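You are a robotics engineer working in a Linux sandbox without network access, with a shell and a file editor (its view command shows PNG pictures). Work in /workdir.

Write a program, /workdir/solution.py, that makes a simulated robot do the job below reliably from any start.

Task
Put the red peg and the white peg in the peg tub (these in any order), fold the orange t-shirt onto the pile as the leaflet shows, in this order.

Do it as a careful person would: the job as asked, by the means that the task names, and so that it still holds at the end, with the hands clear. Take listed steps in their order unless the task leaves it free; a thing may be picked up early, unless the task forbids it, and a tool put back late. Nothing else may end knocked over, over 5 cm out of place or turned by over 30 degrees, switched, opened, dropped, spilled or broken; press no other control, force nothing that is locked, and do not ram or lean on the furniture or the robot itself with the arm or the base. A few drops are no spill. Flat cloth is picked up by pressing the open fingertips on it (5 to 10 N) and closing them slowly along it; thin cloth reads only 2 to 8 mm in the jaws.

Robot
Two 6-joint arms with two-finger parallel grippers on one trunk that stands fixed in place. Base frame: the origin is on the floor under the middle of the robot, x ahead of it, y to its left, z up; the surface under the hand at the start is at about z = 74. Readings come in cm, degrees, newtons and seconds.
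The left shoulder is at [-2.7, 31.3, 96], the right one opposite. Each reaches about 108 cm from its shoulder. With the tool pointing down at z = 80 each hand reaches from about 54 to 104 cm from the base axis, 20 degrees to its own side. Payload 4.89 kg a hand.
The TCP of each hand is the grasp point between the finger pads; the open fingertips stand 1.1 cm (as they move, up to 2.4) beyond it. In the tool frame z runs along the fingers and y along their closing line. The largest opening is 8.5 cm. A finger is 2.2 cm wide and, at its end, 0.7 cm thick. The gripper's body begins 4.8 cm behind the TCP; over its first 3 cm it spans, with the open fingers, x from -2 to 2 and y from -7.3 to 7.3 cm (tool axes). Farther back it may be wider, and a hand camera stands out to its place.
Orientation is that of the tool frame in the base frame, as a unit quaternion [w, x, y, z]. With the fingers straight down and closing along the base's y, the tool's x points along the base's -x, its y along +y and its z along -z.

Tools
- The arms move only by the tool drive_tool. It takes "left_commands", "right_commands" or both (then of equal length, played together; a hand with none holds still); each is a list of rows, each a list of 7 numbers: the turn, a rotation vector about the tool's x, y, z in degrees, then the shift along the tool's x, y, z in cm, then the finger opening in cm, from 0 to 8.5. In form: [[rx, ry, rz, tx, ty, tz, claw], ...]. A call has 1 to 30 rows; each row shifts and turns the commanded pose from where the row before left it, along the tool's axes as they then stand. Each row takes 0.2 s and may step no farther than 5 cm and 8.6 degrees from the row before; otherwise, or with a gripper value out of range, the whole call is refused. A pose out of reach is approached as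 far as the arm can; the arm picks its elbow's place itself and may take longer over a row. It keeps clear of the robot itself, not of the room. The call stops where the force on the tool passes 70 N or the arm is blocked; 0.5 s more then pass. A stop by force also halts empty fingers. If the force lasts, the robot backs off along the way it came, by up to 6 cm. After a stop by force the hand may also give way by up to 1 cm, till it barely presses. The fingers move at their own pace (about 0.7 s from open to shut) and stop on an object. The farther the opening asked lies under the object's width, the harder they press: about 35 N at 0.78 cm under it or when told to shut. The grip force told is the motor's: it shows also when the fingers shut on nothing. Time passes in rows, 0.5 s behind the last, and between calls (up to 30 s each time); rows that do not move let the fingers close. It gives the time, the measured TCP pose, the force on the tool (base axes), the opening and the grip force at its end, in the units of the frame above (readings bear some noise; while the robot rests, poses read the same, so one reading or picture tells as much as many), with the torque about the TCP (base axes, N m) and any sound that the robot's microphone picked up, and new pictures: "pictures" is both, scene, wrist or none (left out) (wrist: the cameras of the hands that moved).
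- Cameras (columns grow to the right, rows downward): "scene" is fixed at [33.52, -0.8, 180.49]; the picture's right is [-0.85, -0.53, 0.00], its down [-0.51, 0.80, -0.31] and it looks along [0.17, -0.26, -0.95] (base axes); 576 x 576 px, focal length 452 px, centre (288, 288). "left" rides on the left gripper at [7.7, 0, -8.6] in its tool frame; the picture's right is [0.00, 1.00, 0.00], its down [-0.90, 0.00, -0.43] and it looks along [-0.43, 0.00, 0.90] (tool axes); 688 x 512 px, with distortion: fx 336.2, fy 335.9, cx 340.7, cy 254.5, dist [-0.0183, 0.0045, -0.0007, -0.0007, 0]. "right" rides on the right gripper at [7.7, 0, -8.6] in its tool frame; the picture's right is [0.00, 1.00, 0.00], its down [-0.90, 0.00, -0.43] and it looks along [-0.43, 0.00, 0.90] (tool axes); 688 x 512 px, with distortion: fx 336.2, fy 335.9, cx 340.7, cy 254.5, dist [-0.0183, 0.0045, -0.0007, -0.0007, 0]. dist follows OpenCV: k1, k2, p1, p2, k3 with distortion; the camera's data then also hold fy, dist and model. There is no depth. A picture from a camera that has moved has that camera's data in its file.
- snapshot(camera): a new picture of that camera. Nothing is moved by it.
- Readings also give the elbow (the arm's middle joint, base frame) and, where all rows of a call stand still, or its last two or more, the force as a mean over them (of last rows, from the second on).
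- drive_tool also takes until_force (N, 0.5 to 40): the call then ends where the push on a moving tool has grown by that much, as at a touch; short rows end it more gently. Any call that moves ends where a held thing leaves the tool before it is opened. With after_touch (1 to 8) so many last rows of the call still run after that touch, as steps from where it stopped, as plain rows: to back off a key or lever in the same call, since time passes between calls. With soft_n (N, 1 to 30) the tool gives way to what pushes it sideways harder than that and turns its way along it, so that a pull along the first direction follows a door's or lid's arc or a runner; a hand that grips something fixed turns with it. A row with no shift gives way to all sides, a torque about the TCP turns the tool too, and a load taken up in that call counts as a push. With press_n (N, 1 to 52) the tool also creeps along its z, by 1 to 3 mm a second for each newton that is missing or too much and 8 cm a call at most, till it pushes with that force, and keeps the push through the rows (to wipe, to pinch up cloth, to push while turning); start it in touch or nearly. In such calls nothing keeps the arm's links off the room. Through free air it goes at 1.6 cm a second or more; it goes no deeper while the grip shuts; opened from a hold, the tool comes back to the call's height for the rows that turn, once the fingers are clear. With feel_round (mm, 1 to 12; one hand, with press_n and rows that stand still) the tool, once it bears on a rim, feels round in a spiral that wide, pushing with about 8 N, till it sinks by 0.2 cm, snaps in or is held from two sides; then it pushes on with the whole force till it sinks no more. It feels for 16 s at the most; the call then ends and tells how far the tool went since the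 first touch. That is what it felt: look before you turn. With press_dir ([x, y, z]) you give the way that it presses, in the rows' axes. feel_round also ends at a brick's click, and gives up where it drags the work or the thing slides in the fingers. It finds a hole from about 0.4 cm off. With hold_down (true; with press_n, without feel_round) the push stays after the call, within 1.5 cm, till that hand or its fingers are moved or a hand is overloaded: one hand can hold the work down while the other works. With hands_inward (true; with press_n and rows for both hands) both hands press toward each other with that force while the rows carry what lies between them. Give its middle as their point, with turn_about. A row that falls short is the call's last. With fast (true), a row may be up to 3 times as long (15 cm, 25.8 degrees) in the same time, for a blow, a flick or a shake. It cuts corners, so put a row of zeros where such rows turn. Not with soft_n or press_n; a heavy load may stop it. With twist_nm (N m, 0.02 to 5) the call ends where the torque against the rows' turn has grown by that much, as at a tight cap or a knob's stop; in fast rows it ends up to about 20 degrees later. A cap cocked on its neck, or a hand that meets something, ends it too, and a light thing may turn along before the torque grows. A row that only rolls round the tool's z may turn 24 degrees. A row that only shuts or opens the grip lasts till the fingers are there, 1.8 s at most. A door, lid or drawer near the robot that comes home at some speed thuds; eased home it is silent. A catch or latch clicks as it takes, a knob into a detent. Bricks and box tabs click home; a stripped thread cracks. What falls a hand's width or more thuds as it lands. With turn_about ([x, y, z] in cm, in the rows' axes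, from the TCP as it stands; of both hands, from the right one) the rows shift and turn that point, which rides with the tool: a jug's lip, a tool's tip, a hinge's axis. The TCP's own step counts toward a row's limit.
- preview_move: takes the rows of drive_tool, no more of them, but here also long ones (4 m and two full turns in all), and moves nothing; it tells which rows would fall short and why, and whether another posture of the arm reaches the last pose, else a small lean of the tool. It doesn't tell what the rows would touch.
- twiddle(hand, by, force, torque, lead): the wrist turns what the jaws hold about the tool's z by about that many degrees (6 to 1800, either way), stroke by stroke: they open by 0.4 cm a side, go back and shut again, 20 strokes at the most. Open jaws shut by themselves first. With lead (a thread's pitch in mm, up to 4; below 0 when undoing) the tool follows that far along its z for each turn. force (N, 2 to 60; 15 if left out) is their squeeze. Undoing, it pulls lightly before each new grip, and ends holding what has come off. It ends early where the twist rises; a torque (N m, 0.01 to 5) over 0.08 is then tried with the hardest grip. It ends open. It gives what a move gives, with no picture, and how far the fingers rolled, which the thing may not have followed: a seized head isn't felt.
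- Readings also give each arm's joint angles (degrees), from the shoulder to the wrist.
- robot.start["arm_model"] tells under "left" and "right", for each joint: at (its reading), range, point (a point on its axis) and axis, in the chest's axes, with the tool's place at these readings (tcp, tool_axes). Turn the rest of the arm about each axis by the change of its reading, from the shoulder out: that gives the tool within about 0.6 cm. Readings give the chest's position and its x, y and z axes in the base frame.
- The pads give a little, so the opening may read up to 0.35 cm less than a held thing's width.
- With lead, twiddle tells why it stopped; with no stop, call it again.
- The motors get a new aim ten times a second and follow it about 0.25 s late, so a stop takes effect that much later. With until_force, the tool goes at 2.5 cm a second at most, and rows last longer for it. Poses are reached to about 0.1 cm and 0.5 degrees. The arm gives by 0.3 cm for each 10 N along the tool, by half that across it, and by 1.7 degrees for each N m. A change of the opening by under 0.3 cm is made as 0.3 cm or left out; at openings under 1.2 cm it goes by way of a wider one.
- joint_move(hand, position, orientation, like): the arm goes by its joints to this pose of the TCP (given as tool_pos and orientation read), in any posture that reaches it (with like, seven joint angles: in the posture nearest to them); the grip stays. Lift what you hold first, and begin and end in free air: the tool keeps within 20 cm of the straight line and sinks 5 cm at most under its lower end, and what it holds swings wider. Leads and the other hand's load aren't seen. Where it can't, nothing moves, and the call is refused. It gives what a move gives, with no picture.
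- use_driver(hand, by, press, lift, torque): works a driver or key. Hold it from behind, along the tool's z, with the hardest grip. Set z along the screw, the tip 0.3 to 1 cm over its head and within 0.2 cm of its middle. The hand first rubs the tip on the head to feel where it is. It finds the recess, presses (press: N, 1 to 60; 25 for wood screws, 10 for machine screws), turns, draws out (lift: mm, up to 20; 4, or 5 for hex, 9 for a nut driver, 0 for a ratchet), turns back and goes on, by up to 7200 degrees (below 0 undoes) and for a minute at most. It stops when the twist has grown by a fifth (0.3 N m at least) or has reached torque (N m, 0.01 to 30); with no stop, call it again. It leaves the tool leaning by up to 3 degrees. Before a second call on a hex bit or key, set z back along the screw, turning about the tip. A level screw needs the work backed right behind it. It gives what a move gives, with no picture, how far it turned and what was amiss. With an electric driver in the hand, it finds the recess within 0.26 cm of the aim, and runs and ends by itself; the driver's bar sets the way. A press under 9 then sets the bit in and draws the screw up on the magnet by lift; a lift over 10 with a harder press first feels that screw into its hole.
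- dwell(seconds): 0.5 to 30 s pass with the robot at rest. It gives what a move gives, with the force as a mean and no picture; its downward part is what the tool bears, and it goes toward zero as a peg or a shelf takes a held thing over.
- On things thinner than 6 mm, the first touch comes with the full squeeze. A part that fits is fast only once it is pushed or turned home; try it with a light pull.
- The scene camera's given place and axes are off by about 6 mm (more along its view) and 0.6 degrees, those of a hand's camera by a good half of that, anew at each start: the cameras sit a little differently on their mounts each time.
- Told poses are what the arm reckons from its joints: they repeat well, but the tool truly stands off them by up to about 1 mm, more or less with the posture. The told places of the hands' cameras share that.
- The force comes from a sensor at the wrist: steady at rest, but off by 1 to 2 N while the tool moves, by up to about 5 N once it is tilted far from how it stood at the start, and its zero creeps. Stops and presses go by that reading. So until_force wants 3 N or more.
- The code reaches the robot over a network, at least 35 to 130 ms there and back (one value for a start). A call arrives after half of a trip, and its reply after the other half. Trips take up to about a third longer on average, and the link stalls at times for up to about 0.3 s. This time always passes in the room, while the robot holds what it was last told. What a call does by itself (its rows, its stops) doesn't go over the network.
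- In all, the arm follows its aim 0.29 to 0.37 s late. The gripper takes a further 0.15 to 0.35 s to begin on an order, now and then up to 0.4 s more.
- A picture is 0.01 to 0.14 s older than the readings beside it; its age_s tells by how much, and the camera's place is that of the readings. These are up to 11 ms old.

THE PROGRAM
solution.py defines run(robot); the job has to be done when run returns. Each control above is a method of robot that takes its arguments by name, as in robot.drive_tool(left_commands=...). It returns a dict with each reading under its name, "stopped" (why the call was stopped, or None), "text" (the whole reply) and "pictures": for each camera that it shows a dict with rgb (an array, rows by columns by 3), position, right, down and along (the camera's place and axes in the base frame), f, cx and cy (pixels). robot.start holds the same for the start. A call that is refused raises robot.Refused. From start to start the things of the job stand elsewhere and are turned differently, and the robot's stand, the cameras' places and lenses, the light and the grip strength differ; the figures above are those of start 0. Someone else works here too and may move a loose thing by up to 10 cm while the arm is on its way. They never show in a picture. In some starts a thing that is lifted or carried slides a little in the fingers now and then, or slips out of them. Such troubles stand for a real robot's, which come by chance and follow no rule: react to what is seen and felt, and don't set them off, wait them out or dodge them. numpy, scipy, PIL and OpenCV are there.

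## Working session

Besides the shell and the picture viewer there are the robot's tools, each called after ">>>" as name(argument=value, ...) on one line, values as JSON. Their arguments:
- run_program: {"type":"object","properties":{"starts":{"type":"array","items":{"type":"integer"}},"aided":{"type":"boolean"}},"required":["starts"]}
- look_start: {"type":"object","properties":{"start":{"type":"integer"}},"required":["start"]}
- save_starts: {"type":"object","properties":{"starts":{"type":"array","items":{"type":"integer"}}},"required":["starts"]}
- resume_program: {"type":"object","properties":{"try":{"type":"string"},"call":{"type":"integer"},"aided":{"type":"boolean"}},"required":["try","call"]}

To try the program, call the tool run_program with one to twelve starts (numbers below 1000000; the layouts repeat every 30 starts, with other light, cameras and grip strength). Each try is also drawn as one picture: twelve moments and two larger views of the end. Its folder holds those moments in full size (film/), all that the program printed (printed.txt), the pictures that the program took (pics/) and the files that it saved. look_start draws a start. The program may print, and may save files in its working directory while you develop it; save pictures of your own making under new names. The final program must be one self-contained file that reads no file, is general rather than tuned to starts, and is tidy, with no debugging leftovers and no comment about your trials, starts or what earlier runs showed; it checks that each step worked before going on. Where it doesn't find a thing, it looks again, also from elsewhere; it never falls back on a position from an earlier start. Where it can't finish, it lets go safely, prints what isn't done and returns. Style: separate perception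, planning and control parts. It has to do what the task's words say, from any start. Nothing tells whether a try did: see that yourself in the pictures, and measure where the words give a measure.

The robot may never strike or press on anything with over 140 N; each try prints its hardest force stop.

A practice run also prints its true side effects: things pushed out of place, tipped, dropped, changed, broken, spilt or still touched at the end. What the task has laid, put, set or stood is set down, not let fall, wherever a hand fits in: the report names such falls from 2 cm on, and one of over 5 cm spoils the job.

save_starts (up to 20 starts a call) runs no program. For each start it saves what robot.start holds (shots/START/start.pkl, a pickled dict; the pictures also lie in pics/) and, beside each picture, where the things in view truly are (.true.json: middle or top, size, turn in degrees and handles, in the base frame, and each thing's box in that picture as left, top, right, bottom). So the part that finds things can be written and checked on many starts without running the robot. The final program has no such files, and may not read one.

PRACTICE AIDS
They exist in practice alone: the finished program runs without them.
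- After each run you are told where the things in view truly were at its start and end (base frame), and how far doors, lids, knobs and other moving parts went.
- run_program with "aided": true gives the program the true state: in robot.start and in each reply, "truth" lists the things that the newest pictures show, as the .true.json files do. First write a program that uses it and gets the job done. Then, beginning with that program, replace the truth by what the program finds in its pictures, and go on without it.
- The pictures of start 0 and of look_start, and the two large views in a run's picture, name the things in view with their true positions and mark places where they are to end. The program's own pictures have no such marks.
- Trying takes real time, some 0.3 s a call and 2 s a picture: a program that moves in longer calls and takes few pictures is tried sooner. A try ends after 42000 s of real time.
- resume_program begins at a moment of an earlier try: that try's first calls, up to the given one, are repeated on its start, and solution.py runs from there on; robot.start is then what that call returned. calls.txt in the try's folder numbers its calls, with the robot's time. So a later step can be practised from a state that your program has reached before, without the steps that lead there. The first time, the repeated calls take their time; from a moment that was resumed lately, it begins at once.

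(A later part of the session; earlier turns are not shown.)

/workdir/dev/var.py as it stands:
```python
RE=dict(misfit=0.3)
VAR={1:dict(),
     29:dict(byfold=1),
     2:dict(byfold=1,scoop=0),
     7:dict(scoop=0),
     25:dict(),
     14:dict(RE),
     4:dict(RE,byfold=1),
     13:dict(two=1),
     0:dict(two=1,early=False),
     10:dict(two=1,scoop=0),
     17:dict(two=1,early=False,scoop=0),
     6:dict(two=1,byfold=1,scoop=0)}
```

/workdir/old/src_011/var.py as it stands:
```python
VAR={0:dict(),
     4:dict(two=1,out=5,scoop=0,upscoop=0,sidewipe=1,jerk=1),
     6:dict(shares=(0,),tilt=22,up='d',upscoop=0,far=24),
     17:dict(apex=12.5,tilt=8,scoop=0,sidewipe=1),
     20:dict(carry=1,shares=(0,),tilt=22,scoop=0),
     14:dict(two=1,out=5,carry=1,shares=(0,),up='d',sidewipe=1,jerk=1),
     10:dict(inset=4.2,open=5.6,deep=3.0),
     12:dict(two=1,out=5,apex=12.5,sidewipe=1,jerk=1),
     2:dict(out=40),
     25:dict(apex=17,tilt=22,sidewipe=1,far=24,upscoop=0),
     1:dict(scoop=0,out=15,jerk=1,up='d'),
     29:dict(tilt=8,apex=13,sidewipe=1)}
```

```bash
cd /workdir; ls; wc -l src/*.py dev/*.py; cat dev/mk.sh
```

```text
dev
old
pics
runs
shots
solution.py
src
start0
   181 src/10_geometry.py
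   328 src/20_perception.py
   256 src/30_routes.py
   282 src/35_moves.py
   138 src/40_control.py
   364 src/50_job.py
    35 dev/arm.py
   115 dev/base.py
    18 dev/carry.py
    37 dev/chain.py
    35 dev/chain2.py
    26 dev/col.py
    15 dev/e1.py
    39 dev/e2.py
    65 dev/e3.py
    18 dev/e4.py
   196 dev/e5.py
    13 dev/e6.py
     6 dev/ed.py
   128 dev/instr.py
    36 dev/layouts.py
    53 dev/lib.py
    25 dev/mock0.py
    48 dev/mock1.py
    80 dev/mock2.py
    14 dev/ortho.py
    19 dev/sheet.py
    17 dev/t_layout.py
    13 dev/var.py
  2600 total
cd /workdir
python3 -c "
import pickle
L=pickle.load(open('dev/layouts.pkl','rb'))
print('LAY=',{k:(float(v['th']),round(float(v['a0']),1),round(float(v['b0']),1),v['T']['orange t-shirt']['centre'][:2],v['T']['pile']['centre'][:2],v['T']['pile']['yaw']) for k,v in L.items()})" > /tmp/lay.py
cat src/[1-5]*.py dev/instr.py /tmp/lay.py dev/var.py "$@" > ${OUT:-solution.py}
```

```bash
cd /workdir; cat src/35_moves.py
```

```text
# ---------------------------------------------------------------- planning: the moves of the job
# Each function yields the ways to do one step. A hold on cloth leaves the point under its inner finger
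# between the fingertips, so that is the point which a fold takes to its mirror image.

PEG_CARRY = 7.5
SLEEVE_SPAN, HEM_SPAN = 41.0, 28.0
# The hands' way in a swing, from their farthest place, with heights: a short one, and one with a backswing.
SHORT_SWING = [(-26, 46), (-13, 41), (0, 37), (0, 47), (0, 36), (0, 22), (-3, 10)]
LONG_SWING = [(0, 44), (-12, 41), (-24, 41), (-24, 48), (-12, 41), (0, 36), (0, 45), (0, 33), (0, 19), (-3, 9)]
LEAST_FLAP, MOST_BULGE = 4.0, 1.7
# Half the distance between the hands that carry the folded shirt, and how far inside its open end they hold it.
CARRY_SIDE, CARRY_INSET = 6.7, 4.0
# The folded shirt: a frame in its middle that heads for its open end, how far the left and the right side
# of that end lie from the fold, the height of what it lies on, and whether its print is up.
Packet = namedtuple('Packet', 'frame length ends floor face_up')


def finger_room(hold, points):
    """How near some points come to the open fingertips of a hold."""
    local = np.abs(Frame(hold.point, hold.closing).local(points))
    return float(np.max(np.abs(local - [hold.opening / 2 + 0.45, 0]) - [0.45, FINGER_HALF_WIDTH], axis=1).min())


def peg_moves(peg, floor, others, tub, slot):
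    """Takes a peg, with the fingers clear of the other pegs, to one side of the tub (slot: 1 or -1) and lowers it."""
    outline = np.linspace(PEG_OUTLINE, np.roll(PEG_OUTLINE, 1, 0), 8).reshape(-1, 2)
    place = tub.frame.outer([0, 1.5 * slot])
    for station, opening in product((0, 1, -1, 2), (4.2, 3.2)):
        hold = Hold(peg.outer([station, 0]), floor + 0.25, peg.angle + 90, opening, slack=0, hover=7)
        room = min([0.7] + [finger_room(hold, other.outer(outline)) for other in others])
        for hand, skew, tilt in product(HANDS, (0, 25, -25), (0, 14)):
            turn = wrap(tub.frame.angle + skew - peg.angle, 180)
            goal = place + station * towards(peg.angle + turn)
            keys = [Key(point, height, by, wish=(tilt, 0), mode='level', steady=steady) for point, height, by, steady in
                    ((hold.point, PEG_CARRY, 0, 25), (goal, PEG_CARRY, turn, 25), (goal, 1.2, turn, 30))]
            yield Move({hand: hold}, {'carry': {hand: keys[:2]}, 'lower': {hand: keys[2:]}},
                       Place(Frame(place, 0), 5, TUB_FLOOR),
                       (abs(skew) + tilt) / 4 + 4 * abs(station) + 5 * (4.2 - opening) + 50 * (0.7 - room))


def abreast(line, span, path, turn, **how):
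    """Keys for both hands, a span apart across a frame's first axis; path: places along it, with heights."""
    return {hand: [Key(line.outer([along, SIDE[hand] * span / 2]), height, turn, **how) for along, height in path]
            for hand in HANDS}


def inner_point(hold):
    return hold.point - hold.opening / 2 * towards(hold.closing)


def clear_of(things, hold):
    """The hold, moved inward till its outer finger keeps off the things."""
    way = towards(hold.closing)
    for back in np.arange(0, 4, 0.25):
        if all(thing.distance(hold.point + (hold.opening / 2 + 0.7 - back) * way) > 2 for thing in things):
            break
    return replace(hold, point=hold.point - back * way)


def sleeve_holds(points):
    ends = sleeve_ends(points)
    across = heading(ends[0] - ends[1])
    grips = [end + 2.7 * unit(points[np.linalg.norm(points - end, axis=1) < 4].mean(0) - end) for end in ends]
    return {hand: Hold(grip, 1.0, across + 90, 4.0, slack=90, hover=13) for hand, grip in zip(HANDS, grips)}, across


def sleeve_moves(points, middle):
    """Lifts the heap by the sleeves that stick out of it, spreads them and lays it with the hem nearest."""
    holds, across = sleeve_holds(points)
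    turn = wrap(90 - across)
    for end, aside in ((24, 0), (20, 0), (20, 2), (17, 2)):
        line = Frame(np.array([0, middle - aside]), 0)
        lift = abreast(line, 34, [(end - 14, 38)], turn)
        for hand, hold in holds.items():
            lift[hand].insert(0, Key(hold.point + 2 * SIDE[hand] * towards(across), 14))
        lay = abreast(line, SLEEVE_SPAN, [(4, 36), (5.5, 29), (0.75 * end + 1.5, 14.5)], turn)
        for hand, keys in abreast(line, SLEEVE_SPAN - 2 * aside, [(end, 1.5)], turn).items():
            lay[hand] += keys
        spread = abreast(line, SLEEVE_SPAN + 4, [(end - 14, 38)], turn, steady=30)
        yield Move(holds, {'lift': lift, 'spread': spread, 'lay': lay}, Place(line.moved([end - 6, 0]), 26, 0.8),
                   24 - end + 2 * aside)


def fetch_moves(points, middle):
    """Drags the heap by one sleeve to where both hands reach it well."""
    holds, _ = sleeve_holds(points)
    goal = np.array([13, middle - 3])
    for hand in HANDS:
        hold = holds['right']
        keys = [Key(hold.point, 5), Key(hold.point + goal - points.mean(0), 5),
                Key(hold.point + goal - points.mean(0), 1.5)]
        yield Move({hand: hold}, {'lay': {hand: keys}}, Place(Frame(goal, 0), 20, 0.8))


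def hem_moves(points, middle, hem):
    """Lifts the shirt by the corners of its hem, swings it out and draws it back flat, with the hem at a = hem."""
    corners = [extreme(points, (-1, 0.7 * SIDE[hand])) for hand in HANDS]
    edge = Frame(0, heading(corners[0] - corners[1]) - 90)
    holds = {hand: Hold(np.maximum(corner + edge.outer([0.9, -1.4 * SIDE[hand]]), [1.8, -np.inf]), 0.7,
                        edge.angle + 180, 2.2) for hand, corner in zip(HANDS, corners)}
    line, turn = Frame(np.array([0, middle]), 0), -wrap(edge.angle)
    for far, path, penalty in ((25, SHORT_SWING, 0), (23, SHORT_SWING, 5), (20, LONG_SWING, 8), (18, LONG_SWING, 18),
                               (16, LONG_SWING, 40)):
        ahead = line.moved([far, 0])
        lift = abreast(line, HEM_SPAN, [(12, 44)], turn)
        for hand, hold in holds.items():
            lift[hand].insert(0, Key(hold.point + edge.outer([5, 0]), 14))
        legs = {'lift': lift, 'back': abreast(ahead, HEM_SPAN, path[:1], turn),
                'swing': abreast(ahead, HEM_SPAN, path[1:], turn, steady=100, fast=True),
                'lay': abreast(line, HEM_SPAN, [((far - 3 + hem) / 2, 5), (hem + 1, 1.2)], turn)}
        yield Move(holds, legs, Place(line.moved([hem + 20, 0]), 28, 0.4), penalty)


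def flap_keys(crease, start, goal, high, end, pull=0.0):
    """Keys that take a held point over a crease, given as a frame on it that heads the way of the fold.
    With a pull, the cloth is first dragged so far the other way, and the crease with it."""
    start, goal = start - [pull, 0], goal - [pull, 0]
    lean = -25 * towards(crease.angle)
    keys = []
    if pull:
        keys += [Key(crease.outer(start + [pull + 1.5, 0]), 5, wish=-lean / 3, steady=2),
                 Key(crease.outer(start + [0.69 * high - 1 - V.get('more', 2.4) * (abs(wrap(crease.angle)) > 45), 0]), 1.25 * high, steady=2)]
    for angle in np.radians([50, 90, 130, 180][bool(pull):]):
        part = (1 - np.cos(angle)) / 2
        keys.append(Key(crease.outer(start + part * (goal - start)), 0.8 + part * (end - 0.8) + high * np.sin(angle),
                        0, part, -lean * np.cos(angle), steady=2))
    return keys


def wiped(keys, way, lower=0.0):
    """For each hand, the key at which the opened fingers have stroked the end of the cloth flat."""
    ends = {hand: keys[hand][-1] for hand in keys}
    return {hand: [replace(end, point=end.point + way, height=end.height - lower, steady=30)] for hand, end in ends.items()}


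def flap_places(shirt, side, half_width):
    """Where a flap that still lies out can be taken: lists of places at the sleeve and at the hem, the best first."""
    tip = extreme(shirt.points[shirt.points[:, 0] > 20], (0, side))[0]
    hem = np.clip(extreme(shirt.points, (-1, 0.7 * side))[0], 0, 4) + 2.2
    stations = {'sleeve': [tip - back for back in V.get('places', (0, 3, 6, 10)) if tip - back > 18], 'hem': [hem]}
    places = {part: [np.array([along, side * edge]) for along, edge in zip(alongs, shirt.edge(side, alongs))
                     if edge > half_width + LEAST_FLAP] for part, alongs in stations.items()}
    return {part: group for part, group in places.items() if group}


def side_moves(shirt, side, half_width, body, things, pull, alone=True):
    """Folds one side and its sleeve in; body is half the width of the flat shirt. A hand alone does one part."""
    groups = flap_places(shirt, side, half_width)
    crease = Frame(shirt.frame.outer([0, side * half_width]), shirt.frame.angle - 90 * side)
    choices = [(list(groups), 0)]
    if len(groups) > 1 and alone:
        choices += [([V.get('first', 'sleeve')], 60), (['hem'], 200)]
    for (parts, penalty), order in product(choices, (HANDS, HANDS[::-1])):
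        drawn = pull if len(parts) > 1 else 0
        for places in product(*(enumerate(groups[part]) for part in parts)):
            holds, keys = {}, {}
            for hand, part, (_, place) in zip(order, parts, places):
                hold = Hold(shirt.frame.outer(place - [0, 0.8 * side]), 0.7, crease.angle + 180, 3.4, tilt=5)
                holds[hand] = clear_of(things, hold)
                start = crease.local(inner_point(holds[hand]))
                flat = start if part == 'sleeve' else crease.local(shirt.frame.outer([2.2, side * (body - 2.5)]))
                goal = flat * [-1, 1] + [-0.4 if len(parts) > 1 else V.get('over', (1.0, 0.6))[part == 'hem'], 0]
                keys[hand] = flap_keys(crease, start, goal, max(6 if drawn else 2.5, -0.62 * start[0]),
                                       2.0 if part == 'sleeve' else 1.6, drawn)
            yield Move(holds, {'lay': keys, 'wipe': wiped(keys, 3 * towards(crease.angle))},
                       Place(shirt.middle.moved(-drawn * towards(crease.angle)), 27, 0.5),
                       penalty + 12 * sum(rank for rank, _ in places))


def bulge(shirt, side, half_width):
    """Where a folded side stands out most beyond its crease, and by how much."""
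    stations = np.arange(1, shirt.length - 4)
    over = np.convolve(np.nan_to_num(shirt.edge(side, stations) - half_width), np.ones(5) / 5, 'valid')
    return float(np.average(stations[2:-2], weights=np.exp(8 * (over - over.max())))), float(over.max())


def tuck_moves(shirt, side, half_width):
    """Draws the top layer of a flap inward where its crease bulges."""
    along, over = bulge(shirt, side, half_width)
    way = towards(shirt.frame.angle - 90 * side)
    hold = Hold(shirt.frame.outer([along, side * (half_width + over - 2.0)]), 1.2, heading(-way), 2.6, slack=30)
    travel = (over - 1.0) / 0.55 + 1.0
    keys = [Key(hold.point + travel / 2 * way, 2.4, steady=10), Key(hold.point + travel * way, 1.4, steady=10)]
    for hand in HANDS:
        yield Move({hand: hold}, {'lay': {hand: keys}, 'wipe': wiped({hand: keys}, 2 * way)}, Place(shirt.middle, 27, 0.5))


def hem_up_moves(shirt, goal):
    """Folds the hem up to the collar and draws the fold to a = goal."""
    length = shirt.length / 2 + 0.6
    crease = Frame(shirt.frame.outer([shirt.length - length, 0]), shirt.frame.angle)
    wanted, way = max(0.0, crease.origin[0] - goal), towards(crease.angle)
    holds = {}
    for hand in HANDS:
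        place = shirt.frame.outer(shirt.corner(SIDE[hand]) + [0.8, -2.0 * SIDE[hand]])
        over_edge = place[0] < 2.4
        holds[hand] = Hold(np.maximum(place, [0.3, -np.inf]), 1.0, crease.angle + 180, 3.4, slack=30,
                           tilt=5 if over_edge else 9, scoop=over_edge)
    starts = {hand: crease.local(inner_point(hold)) for hand, hold in holds.items()}
    for pull in (wanted, 0.7 * wanted, 0):
        keys = {hand: flap_keys(crease, start, start * [-1, 1] + [V.get('hemend', -0.1), 0], 9 + 0.35 * pull, 2.0, pull)
                for hand, start in starts.items()}
        yield Move(holds, {'raise': {hand: keys[hand][:-2] for hand in HANDS},
                           'lay': {hand: keys[hand][-2:] for hand in HANDS}, 'wipe': wiped(keys, 3.5 * way, 0.5)},
                   Place(crease.moved((length / 2 - pull) * way), 18, 1.2), 2 * (wanted - pull),
                   mark=crease.moved((length - pull) * way))


def carry_keys(start, end, hang, floors, side, twist, flip):
    """Keys for a hand that holds so far from the fold and to one side; start and end are frames on the fold."""
    def key(frame, along, across, height, lean, turn, flipped):
        return Key(frame.outer([along, across * CARRY_SIDE]), height, turn, flip * flipped, -lean * towards(frame.angle),
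                   steady=6)

    top, over, count = max(*floors, 1.0) + hang + 3, start.outer([0.45 * hang, 0]), int(abs(twist) / 20) + 1
    keys = [key(start, along, side, height, lean, 0, flipped) for along, height, lean, flipped in
            ((hang, floors[0] + 3, 10, 0), (0.6 * hang, floors[0] + 0.8 * hang, 0, 0.3), (0.45 * hang, top, 0, 0.5))]
    for part in np.arange(1, count + 1) / count:
        middle = Frame(over + part * (end.origin - over), start.angle + part * twist)
        keys.append(key(middle, 0, side, top, 0, part * twist, 0.5))
    return keys + [key(end, along, -side if flip else side, floors[1] + height, lean, twist, flipped)
                   for along, height, lean, flipped in
                   ((0.3, hang + 0.3, 0, 0.5), (3.7, hang - 1.7, 0, 0.5), (0.55 * hang, 0.62 * hang, 8, 0.6),
                    (0.85 * hang, 0.3 * hang + 0.7, 15, 0.8), (hang, 1.7, 20, 1))]


def carry_moves(packet, goal):
    """Lifts the folded shirt by its open end, turns it as it hangs and lays it as the goal lies:
    onward, or else back over its fold, which turns it over."""
    flip, hang = packet.face_up != goal.face_up, min(packet.ends) - V.get('inset', 3.2 if V.get('byfold') else CARRY_INSET)
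    start, end = (Frame(place.frame.origin, place.frame.angle + 180 * V.get('byfold', 0)) for place in (packet, goal))
    start, end = (Frame(frame.outer([-packet.length / 2, 0]), frame.angle) for frame in (start, end))
    least = wrap(end.angle - start.angle + 180 * flip)
    twists = [least] + [least - 360 * np.sign(least)] * int(abs(least) > 140)
    styles = ((V.get('tilt', 12) if packet.floor == 0 else 6, 0, 0), (6, 30, 20))
    for (tilt, slack, penalty), sides, twist in product(styles, ((1, -1), (-1, 1)), twists):
        holds, keys = {}, {}
        for hand, side in zip(HANDS, sides):
            opening = packet.ends[side < 0] + 1.2 - hang
            height = packet.floor + 0.6 + (opening / 2 + 0.7) * np.sin(np.radians(tilt))
            holds[hand] = Hold(start.outer([hang + opening / 2, side * CARRY_SIDE]), height, start.angle, opening,
                               slack, tilt, V.get('scoop', True))
            keys[hand] = carry_keys(start, end, hang, (packet.floor, goal.floor), side, twist, flip)
        yield Move(holds, {'lay': keys, 'wipe': wiped(keys, 4 * towards(end.angle))},
                   Place(goal.frame, 18, goal.floor + 1.3), penalty)


def halfway_places(packet, arms, things, face_up):
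    """Places on the table for the folded shirt, turned about a quarter to either side, the easiest to reach first."""
    half = np.array([packet.length / 2, 10])
    rim = np.array([(x, y) for x in (-1, 0, 1, 1.45 - 2.9 * V.get('byfold', 0)) for y in (-1, 0, 1)]) * half
    found = []
    for sense, twist in product((1, -1), V.get('twists', (75, 90, 105))):
        angle = arms['left'].ahead + sense * twist + 180 * (face_up != packet.face_up)
        options = []
        for middle in product(np.arange(12., 31, 2), np.arange(10., 41, 2)):
            frame = Frame(np.array(middle), angle)
            points = frame.outer(rim)
            if points[:, 0].min() > 2 and all(thing.distance(points).min() > 3 for thing in things):
                reach = np.array([arm.distance(point) for arm in arms.values() for point in points[[0, 2, 6, 8]]])
                effort = np.sum(np.maximum(0, reach - 80) ** 2) + np.sum(np.maximum(0, 52 - reach) ** 2)
                options.append((effort + 0.05 * np.sum((frame.origin - packet.frame.origin) ** 2), frame))
        found += sorted(options, key=lambda option: option[0])[:1]
    return [packet._replace(frame=frame, face_up=face_up) for _, frame in sorted(found, key=lambda option: option[0])]


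def misfit(packet, pile):
    """How far a corner of the packet would move at most in being squared on the pile."""
    corners = np.array([[1, 1], [1, -1], [-1, -1], [-1, 1]]) * pile.half
    return float(np.linalg.norm(packet.middle.outer(corners) - pile.frame.outer(corners), axis=1).max())


def faults(packet, pile):
    """In what the packet on the pile isn't neat."""
    points = pile.frame.local(packet.frame.outer(packet.points))
    low, high = points.min(0), points.max(0)
    checks = {'its size is not that of the pile': np.abs(high - low - 2 * pile.half).max() > 2.5,
              'its edges are off those of the pile': np.abs([low + pile.half, high - pile.half]).max() > 2.5,
              'it is not square': len(points) * PIXEL ** 2 < 0.8 * np.prod(high - low)}
    return [fault for fault, found in checks.items() if found]
```

```bash
cd /workdir; cat src/40_control.py; cat src/50_job.py
```

```text
# ---------------------------------------------------------------- control: the hands

# The rows of a pinch: the share of the tool's way that each makes, and the part of the opening that it leaves.
PINCH = [(0, 1.0)] * 5 + [(0.07, 0.75), (0.22, 0.5), (0.25, 0.25), (0.25, 0.0), (0.21, 0.0), (0, 0.0)]


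class Hands:
    """Drives the arms through spots and takes pictures, in the work frame."""

    def __init__(self, robot):
        self.robot = robot
        self.reading = robot.start
        self.frame = Frame(np.zeros(2), 0.0)
        self.yaw = dict.fromkeys(HANDS, 0.0)
        self.opening = {hand: min(8.5, robot.start[hand + '_width']) for hand in HANDS}

    def set_frame(self, frame):
        self.yaw = {hand: yaw + self.frame.angle - frame.angle for hand, yaw in self.yaw.items()}
        self.frame = frame

    def pose(self, hand):
        w, x, y, z = self.reading[hand + '_orientation']
        turn = Rotation.from_euler('z', -self.frame.angle, degrees=True) * Rotation.from_quat([x, y, z, w])
        return self.frame.place(self.reading[hand + '_tool_pos']), turn.as_matrix()

    def spots(self, hands=HANDS):
        return {hand: spot_of(*self.pose(hand), self.yaw[hand]) for hand in hands}

    def width(self, hand):
        return self.reading[hand + '_width']

    def steps(self, tracks, step, turn):
        """The tracks cut into steps that fit a row, the same number for each hand."""
        last, cut = self.spots(tracks), {hand: [] for hand in tracks}
        for goals in zip(*tracks.values()):
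            for count in range(1, 200):
                lines = [np.linspace(last[hand], goal, count + 1) for hand, goal in zip(tracks, goals)]
                if all(np.linalg.norm(np.diff(p, axis=0), axis=1).max() <= step
                       and Rotation.from_matrix(t[:-1].transpose(0, 2, 1) @ t[1:]).magnitude().max() <= np.radians(turn)
                       for p, t in map(tool_poses, lines)):
                    break
            for hand, line in zip(tracks, lines):
                cut[hand] += list(line[1:])
                last[hand] = line[-1]
        return cut

    def rows(self, hand, spots, opening):
        position, turn = self.pose(hand)
        rows = []
        for p, t in zip(*tool_poses(np.array(spots))):
            spin = Rotation.from_matrix(turn.T @ t).as_rotvec(degrees=True)
            rows.append([*map(float, spin), *map(float, turn.T @ (p - position)), float(opening)])
            position, turn = p, t
        return rows

    def can_follow(self, legs):
        """Whether the robot's own preview finds the legs in reach."""
        tracks = {hand: [spot] for hand, spot in self.spots().items()}
        for leg in legs.values():
            count = len(next(iter(leg.values())))
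            for hand, track in tracks.items():
                track += list(leg[hand]) if hand in leg else track[-1:] * count
        chosen = np.unique(np.linspace(len(tracks['left']) - 1, 1, 30).round().astype(int))
        rows = {hand + '_commands': self.rows(hand, np.array(track)[chosen], self.opening[hand])
                for hand, track in tracks.items()}
        try:
            text = self.robot.preview_move(**rows)['text']
        except self.robot.Refused:
            return True
        shortfalls = re.findall(r'short by ([\d.]+) cm and ([\d.]+) degrees', text)
        return all(float(cm) < 0.8 and float(degrees) < 4 for cm, degrees in shortfalls)

    def drive(self, rows, **how):
        try:
            self.reading = self.robot.drive_tool(**{hand + '_commands': rows[hand] for hand in rows}, **how)
        except self.robot.Refused as refusal:
            raise Trouble(f'a move was refused: {refusal}') from None
        for hand in rows:
            self.opening[hand] = rows[hand][-1][6]
        return self.reading['stopped']

    def follow(self, tracks, opening=None, step=4.9, rest=0, **how):
        """Goes through the spots. Tells whether it ended on a touch that was asked for."""
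        cut = self.steps(tracks, *((14.9, 25.5) if how.get('fast') else (step, 8.5)))
        rows = {}
        for hand, spots in cut.items():
            spots += spots[-1:] * rest
            rows[hand] = self.rows(hand, spots, (opening or {}).get(hand, self.opening[hand]))
        count = len(next(iter(rows.values())))
        for first in range(0, count, 30):
            stopped = self.drive({hand: rows[hand][first:first + 30] for hand in rows}, **how)
            for hand, spots in cut.items():
                near = spots[(first + min(count, first + 30)) // 2 if stopped else min(count, first + 30) - 1]
                self.yaw[hand] = spot_of(*self.pose(hand), near[3])[3]
            if stopped and 'until_force' in how and 'as much as was asked' in stopped:
                return True
            if stopped:
                raise Trouble(f'a move was stopped: {stopped}')
        for hand, spot in self.spots(cut).items():
            if np.linalg.norm((spot - cut[hand][-1])[:3]) > 2.0:
                raise Trouble(f'the {hand} hand fell short')
        return False

    def grip(self, openings):
        """Rows that only move the fingers; openings: hand: one opening for each row."""
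        if self.drive({hand: [[0.0] * 6 + [float(w)] for w in openings[hand]] for hand in openings}):
            raise Trouble(f'the grip was stopped: {self.reading["stopped"]}')

    def pinch(self, holds):
        """Presses the open fingertips on the cloth and closes them along it. Tells whether each hand has some."""
        rows = {}
        for hand, hold in holds.items():
            turn = self.pose(hand)[1]
            closing = towards(hold.closing + wrap(heading(turn[:, 1]) - hold.closing, 180))
            way = -turn.T @ np.append(hold.scoop * closing, np.sin(np.radians(hold.tilt))) * hold.opening / 2
            rows[hand] = [[0.0] * 3 + list(map(float, way * share)) + [hold.opening * left] for share, left in PINCH]
        if self.drive(rows, press_n=7):
            raise Trouble(f'the pinch was stopped: {self.reading["stopped"]}')
        return all(self.width(hand) > 0.08 for hand in holds)

    def let_go(self, hands, opening, rise):
        self.grip({hand: [opening] * 2 for hand in hands})
        self.follow({hand: [spot + [0, 0, rise, 0, 0, 0]] for hand, spot in self.spots(hands).items()})

    def retrace(self, legs):
        """Goes back to where the legs begin, from the spot of theirs that is nearest."""
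        tracks = {hand: np.concatenate([leg[hand] for leg in legs]) for hand in legs[0]}
        off = sum(np.linalg.norm(tracks[hand][:, :3] - spot[:3], axis=1) for hand, spot in self.spots(tracks).items())
        self.follow({hand: track[max(0, off.argmin() - 1)::-1] for hand, track in tracks.items()}, step=3.5)

    def picture(self, camera):
        """A new picture, with its camera's place and axes in the work frame."""
        picture = dict(self.robot.snapshot(camera=camera)['pictures'][camera])
        picture.update({axis: self.frame.direction(picture[axis]) for axis in ('right', 'down', 'along')},
                       position=self.frame.place(picture['position']), on_hand=camera in HANDS)
        return picture


# ---------------------------------------------------------------- control: the job

# The gap between the arms and how far outward an idle one rests, tried in this order.
CAUTION = ((2.5, 40), (4.0, 15), (5.5, 65))
LEAFLET = Box(Frame(np.array([70., 25.]), 0), np.array([15., 32.]), 27)
PACE = {'lift': {}, 'back': {'step': 3, 'rest': 4}, 'swing': {'fast': True}, 'raise': {'step': 3.5},
        'lay': {'step': 3.5}, 'wipe': {'step': 1.5}}


class Job:
    def __init__(self, robot):
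        self.hands = Hands(robot)
        self.arms = {hand: Arm(hand, self.hands.frame) for hand in HANDS}
        self.boxes, self.tried = {}, []
        self.pile_place = self.place = self.middle = None

    # ---- moving and looking

    def checked(self, search, legs_of):
        """What search finds with the least caution that the robot's preview accepts, else the first it finds."""
        first = None
        for gap, outward in CAUTION:
            found = search(Router(self.arms, list(self.boxes.values()), gap, outward), self.hands.spots())
            if found and self.hands.can_follow(legs_of(found)):
                return found
            first = first or found
            if not first and outward == CAUTION[1][1]:
                break
        return first

    def go(self, goals):
        """Takes the empty hands to goals, or to rest. Tells whether there was a way."""
        legs = self.checked(lambda router, start: router.travel(start, goals), lambda legs: legs)
        if legs:
            self.hands.follow(legs['travel'], opening=dict.fromkeys(goals, 8.5))
        return bool(legs)

    def approach(self, moves):
        """Plans the best of the moves and takes the hands over its holds."""
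        moves = list(moves)
        plan = self.checked(lambda router, start: router.best_plan(start, moves), lambda plan: plan.legs)
        if plan is None:
            raise Trouble('it is out of reach')
        self.hands.follow(plan.legs['travel'], opening={hand: hold.opening for hand, hold in plan.move.holds.items()})
        return plan

    def view(self, centre, radius, height, hands=HANDS):
        """A picture of a disc by a hand's camera, or None."""
        hands = sorted(hands, key=lambda hand: self.arms[hand].distance(centre))
        for hand, spot in Router(self.arms, [], *CAUTION[0]).viewpoints(hands, np.asarray(centre), radius, height):
            if self.go({hand: spot}):
                return self.hands.picture(hand)
        return None

    def look(self, name, find, centre, radius, height=0.0, hands=HANDS):
        """What find makes of a picture of a disc; failing that, of pictures from farther off and from either side."""
        for wider, eyes in ((0, hands), (6, hands[:1]), (6, hands[-1:]), (14, hands)):
            picture = self.view(centre, radius + wider, height, eyes)
            found = None if picture is None else find(picture)
            if found is not None:
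                return found
        raise Trouble(f'the {name} was not found')

    @staticmethod
    def repeat(name, look, done, act, tries):
        """Looks and acts in turn till the step is seen to be done, or so many times; gives what was seen last."""
        TAG[0] = name
        seen = look()
        for _ in range(tries):
            if done(seen):
                break
            try:
                act(seen)
            except Trouble as trouble:
                print(f'{name}: {trouble}')
            seen = look()
        return seen

    def until(self, name, look, done, act, tries):
        """The same for a step without which the job can't go on."""
        seen = self.repeat(name, look, done, act, tries)
        if not done(seen):
            raise Trouble(f'{name} did not work')
        return seen

    # ---- the table

    def set_frame(self, inner):
        """Works from now on in a frame that is given in the present one."""
        frame = Frame(self.hands.frame.outer(inner.origin), self.hands.frame.angle + inner.angle)
        self.pile_place = inner.local(self.pile_place)
        self.place = self.place._replace(frame=Frame(inner.local(self.place.frame.origin), 0))
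        self.hands.set_frame(frame)
        self.arms = {hand: Arm(hand, frame) for hand in HANDS}

    def survey(self):
        for outward in (40, 65, 15):
            self.go({hand: arm.rest(outward) for hand, arm in self.arms.items()})
            layout = find_layout(self.hands.picture('scene'))
            if layout:
                break
        else:
            raise Trouble('the pile and the shirt were not found')
        self.pile_place, heap, frame = layout
        self.place = Place(Frame(heap, 0), 20, 0.8)
        self.set_frame(frame)
        self.boxes = {'leaflet': LEAFLET, 'heap': Box(self.place.frame, np.array([3.5, 3.5]), 10)}
        about = self.pile_place[0] + np.array([-4.5, 4.5])
        self.set_frame(self.look('edge of the table',
                                 lambda picture: table_frame(picture, self.pile_place, 0, 4, about), (8, 5), 26))
        self.see_pile()

    def see_pile(self):
        pile = self.look('pile', lambda picture: find_pile(picture, self.pile_place), self.pile_place, 16, PILE_HEIGHT)
        self.boxes['pile'], self.pile_place = pile, pile.frame.origin
        return pile

    def see_tub(self):
        """The tub, and the colours of the pegs that are in it."""
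        def find(picture):
            tub = find_tub(picture, near)
            return tub and (tub, [colour for colour in PEGS if peg_in_tub(picture, colour, tub)])

        if 'tub' in self.boxes:
            near = self.boxes['tub'].frame.origin
        else:
            near = self.pile_place + [22, 0]
            near = self.look('tub', find, near, 22, TUB_HEIGHT)[0].frame.origin
        self.boxes['tub'], pegs = self.look('tub', find, near, 11, TUB_HEIGHT)
        return self.boxes['tub'], pegs

    # ---- the pegs

    def see_pegs(self, colours):
        """The frames of those pegs that are found, each with the height of what it lies on: the pile or the table."""
        pile, tub = self.boxes['pile'], self.boxes['tub']
        round_pile = [pile.frame.outer(place) for place in ((16, 0), (0, 14), (0, -14), (16, 16), (16, -16))]
        for centre, radius in [(pile.frame.origin, 13), *((place, 15) for place in round_pile), (pile.frame.origin, 18)]:
            picture, pegs = self.view(centre, radius, PILE_HEIGHT), {}
            for colour, floor in product(colours, (0.0, PILE_HEIGHT)) if picture else ():
                peg = find_peg(picture, colour, centre, radius, floor)
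                if peg and (pile.distance(peg.origin) == 0) == (floor > 0) and tub.distance(peg.origin) > 0:
                    pegs[colour] = peg, floor
            if pegs:
                return pegs
        raise Trouble(f'the {colours[0]} peg was not found')

    def move_peg(self, colours, tub):
        """Moves the peg that has been tried least."""
        pegs = self.see_pegs(colours)
        colour = min(pegs, key=self.tried.count)
        self.tried.append(colour)
        peg, floor = pegs.pop(colour)
        plan = self.approach(peg_moves(peg, floor, [other for other, _ in pegs.values()], tub, PEGS[colour]))
        ((hand, hold),), legs = plan.move.holds.items(), plan.legs
        opening = hold.opening
        try:
            self.hands.follow(legs['down'], until_force=5)
            there = find_peg(self.hands.picture(hand), colour, peg.origin, 1.5, floor, peg.angle + np.array([-8, 0, 8]))
            if there is None or self.hands.spots()[hand][2] > floor + 1.0:
                raise Trouble('the peg is not between the fingers')
            self.hands.grip({hand: [0.8] * 3})
            if not 1.1 < self.hands.width(hand) < 2.3:
                raise Trouble('the fingers did not get the peg')
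            self.carry_peg(hand, legs, tub)
            opening = self.hands.width(hand) + 0.9
        finally:
            self.hands.let_go([hand], opening, 9)

    def carry_peg(self, hand, legs, tub):
        """Lowers the peg into the tub; if the tub isn't there any more, back to where it was taken."""
        self.hands.follow(legs['carry'])
        shift = tub_shift(self.hands.picture(hand), tub)
        if shift is None or np.linalg.norm(shift) < 2:
            self.hands.follow(legs['lower'], until_force=5)
            if self.hands.spots()[hand][2] < 2.8:
                return
        self.hands.follow({hand: legs['carry'][hand][::-1]})
        self.hands.follow(legs['down'], until_force=5)
        raise Trouble('the way into the tub is not free')

    def stow_pegs(self):
        def move_next(seen):
            tub, stowed = seen
            self.move_peg([colour for colour in PEGS if colour not in stowed], tub)

        self.until('stowing the pegs', self.see_tub, lambda seen: len(seen[1]) == len(PEGS), move_next, 9)

    # ---- the shirt

    def see_shirt(self, hands=HANDS):
        """The points that the shirt covers."""
        frame, radius, height = self.place
        return self.look('shirt', lambda picture: find_shirt(picture, frame.origin, height), frame.origin, radius,
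                         height, hands)

    def measure(self, straight, guide=None):
        return Outline(self.see_shirt(), self.place.frame.angle, straight, guide)

    def handle(self, moves):
        """Pinches the cloth, does the best of the moves and lets go; after trouble, where it took hold."""
        plan = self.approach(moves)
        holds, legs = plan.move.holds, {name: leg for name, leg in plan.legs.items() if name != 'travel'}
        self.hands.follow(legs['down'], step=3.1)
        try:
            if not self.hands.pinch(holds):
                raise Trouble('the fingers did not get the cloth')
            for name in plan.move.legs:
                if name == 'spread':
                    self.spread(legs)
                    continue
                if name == 'wipe':
                    self.hands.grip({hand: [2.5] * 2 for hand in holds})
                self.hands.follow(legs[name], **PACE[name])
                if name == 'raise':
                    self.aim(legs, plan.move.mark)
            self.place = plan.move.result
        except Trouble:
            self.hands.retrace(list(legs.values()))
            raise
        finally:
            self.hands.let_go(holds, 3.6, 7)

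    def spread(self, legs):
        """Parts the hands till the cloth is taut, and makes them keep a little less than that span."""
        self.hands.follow(legs['spread'], until_force=3.5)
        spots = self.hands.spots()
        more = min(2.0, spots['left'][1] - spots['right'][1] - 1 - SLEEVE_SPAN)
        legs['lay'] = {hand: legs['lay'][hand] + [0, SIDE[hand] * more / 2, 0, 0, 0, 0] for hand in HANDS}

    def aim(self, legs, collar):
        """Shifts the rest of the hem's way by as much as the collar lies off its mark."""
        shift = collar_shift([self.hands.picture(hand) for hand in HANDS], collar)
        for name in ('lay', 'wipe') if shift is not None else ():
            legs[name] = {hand: legs[name][hand] + [*shift, 0, 0, 0, 0] for hand in HANDS}

    def open_heap(self):
        def see():
            if 'heap' not in self.boxes:
                return self.see_shirt()
            return common(*(self.see_shirt((hand,)) for hand in HANDS))

        def lift(points):
            self.boxes['heap'] = replace(self.boxes.get('heap', heap), frame=Frame(points.mean(0), 0))
            self.handle([*sleeve_moves(points, self.middle),
                         *(replace(move, penalty=60) for move in fetch_moves(points, self.middle))])
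            del self.boxes['heap']

        heap = self.boxes['heap']
        self.until('spreading the sleeves', see, lambda points: np.ptp(points[:, 1]) > 35, lift, 4)
        self.boxes.pop('heap', None)

    def lay_flat(self):
        """Swings the shirt out till it lies smooth, or at last with no more than a pleat."""
        def is_flat(points, slack=0.0):
            try:
                return Outline(points, 0, 22.5).lies_open(slack)
            except Trouble:
                return False

        reach = min(arm.distance((36, self.middle + 10)) for arm in self.arms.values())
        hem = np.interp(reach, [100, 108], [3.5, 2.2])
        points = self.repeat('laying the shirt flat', self.see_shirt, is_flat,
                             lambda points: self.handle(hem_moves(points, self.middle, hem)), 3)
        if not is_flat(points, 1.0):
            raise Trouble('the shirt does not lie flat')
        return Outline(points, 0, 22.5)

    def fold_side(self, side, half_width, body, guide, pull=0.0):
        """Folds one side in, going by the other side, which lies so far to the left of the middle line."""
        def see():
            return self.measure(22.5, guide)

        self.until('folding a side in', see, lambda shirt: not flap_places(shirt, side, half_width),
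                   lambda shirt: self.handle(side_moves(shirt, side, half_width, body, self.things(), pull)), 4)
        return self.repeat('tucking a side in', see, lambda shirt: bulge(shirt, side, half_width)[1] < V.get('bulge', MOST_BULGE),
                           lambda shirt: self.handle(tuck_moves(shirt, side, half_width)), V.get('tucks', 1))

    def fold_sides(self, shirt):
        """The right side first; if the left one is out of reach of both hands, the shirt is drawn over in that fold."""
        half_width, body = self.boxes['pile'].half[1] - 0.5, shirt.width / 2
        router = Router(self.arms, list(self.boxes.values()), *CAUTION[0])
        plan = router.best_plan(self.hands.spots(), side_moves(shirt, 1, half_width, body, [], 0, alone=False))
        room = shirt.frame.origin[1] - half_width - self.left_of_things() - V.get('gap', 2.0)
        pull = room if room > 3 and (plan is None or plan.cost > 30 or V.get('pull')) else 0
        shirt = self.fold_side(-1, half_width, body, body, pull)
        folded = np.nanmedian(shirt.edge(-1, np.arange(3, 22.5)))
        self.fold_side(1, np.clip(2 * half_width - folded, half_width - 0.9, half_width + 0.4), body, -folded)

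    def things(self):
        return [self.boxes['pile'], self.boxes['tub']]

    def left_of_things(self):
        return max(self.boxes['pile'].corners[:, 1].max(), self.boxes['tub'].corners[:, 1].max() - 1.8)

    def fold_hem(self):
        length = 2 * self.boxes['pile'].half[0]
        self.until('folding the hem up', lambda: self.measure(35), lambda shirt: shirt.length < length + 5,
                   lambda shirt: self.handle(hem_up_moves(shirt, V.get('foldat', 3.5))), 3)

    def see_packet(self):
        """The folded shirt and its outline."""
        frame, radius, height = self.place
        points, face_up = self.look('shirt', lambda picture: find_packet(picture, frame.origin, height), frame.origin,
                                    radius, height)
        shirt, pile = Outline(points, frame.angle, 19), self.boxes['pile']
        floor = pile.height if pile.distance(shirt.middle.origin) == 0 else 0.0
        ends = [shirt.far_end(side * CARRY_SIDE) for side in (1, -1)]
        if V.get('byfold'):
            ends = [shirt.length - np.nanmin(extents(shirt.points, 1, side * CARRY_SIDE + np.linspace(-1, 1, 5))[0]) for side in (-1, 1)]
        return Packet(shirt.middle, shirt.length, ends, floor, face_up), shirt

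    def carry_on(self, packet):
        """Carries the folded shirt onto the pile or, where the hands can't turn it so far at once, half the way."""
        pile = self.boxes['pile']
        goal = packet._replace(frame=pile.frame, floor=pile.height, face_up=True)
        moves = list(carry_moves(packet, goal))
        router = Router(self.arms, list(self.boxes.values()), *CAUTION[0])
        half_turn = abs(wrap(goal.frame.angle - packet.frame.angle + 180 * (not packet.face_up))) > 150
        if half_turn and (V.get('two') or router.best_plan(self.hands.spots(), moves) is None):
            moves = []
            for place in halfway_places(packet, self.arms, self.things(), V.get('early', True))[:4]:
                onward = router.best_plan(self.hands.spots(), carry_moves(place, goal))
                moves += [replace(move, penalty=move.penalty + onward.cost) for move in carry_moves(packet, place) if onward]
        self.handle(moves)

    def stack(self):
        pile = self.see_pile()
        self.until('turning the shirt over', lambda: self.see_packet()[0], lambda packet: packet.face_up and packet.floor,
                   self.carry_on, 5)
        _, shirt = self.repeat('squaring the shirt', self.see_packet,
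                               lambda seen: misfit(seen[1], pile) < V.get('misfit', 2.2),
                               lambda seen: self.carry_on(seen[0]), V.get('shifts', 1))
        if faults(shirt, pile):
            raise Trouble('the shirt is folded, but ' + ' and '.join(faults(shirt, pile)))

    def fold_shirt(self):
        self.see_pile()
        self.middle = max(self.left_of_things() + 24.8, self.arms['left'].base[1] - V.get('mid', 64))
        self.open_heap()
        self.fold_sides(self.lay_flat())
        self.fold_hem()
        self.stack()


PEGS = {'white': -1, 'red': 1}


def run(robot):
    job = Job(robot)
    to_do = {'put the pegs in the tub': job.stow_pegs, 'fold the shirt onto the pile': job.fold_shirt}
    try:
        job.survey()
        for name, step in list(to_do.items()):
            step()
            del to_do[name]
    except Trouble as trouble:
        print(f'Not done: {"; ".join(to_do)} ({trouble}).')
    try:
        job.go({})
    except Trouble as trouble:
        print(f'The hands could not be drawn back ({trouble}).')
```

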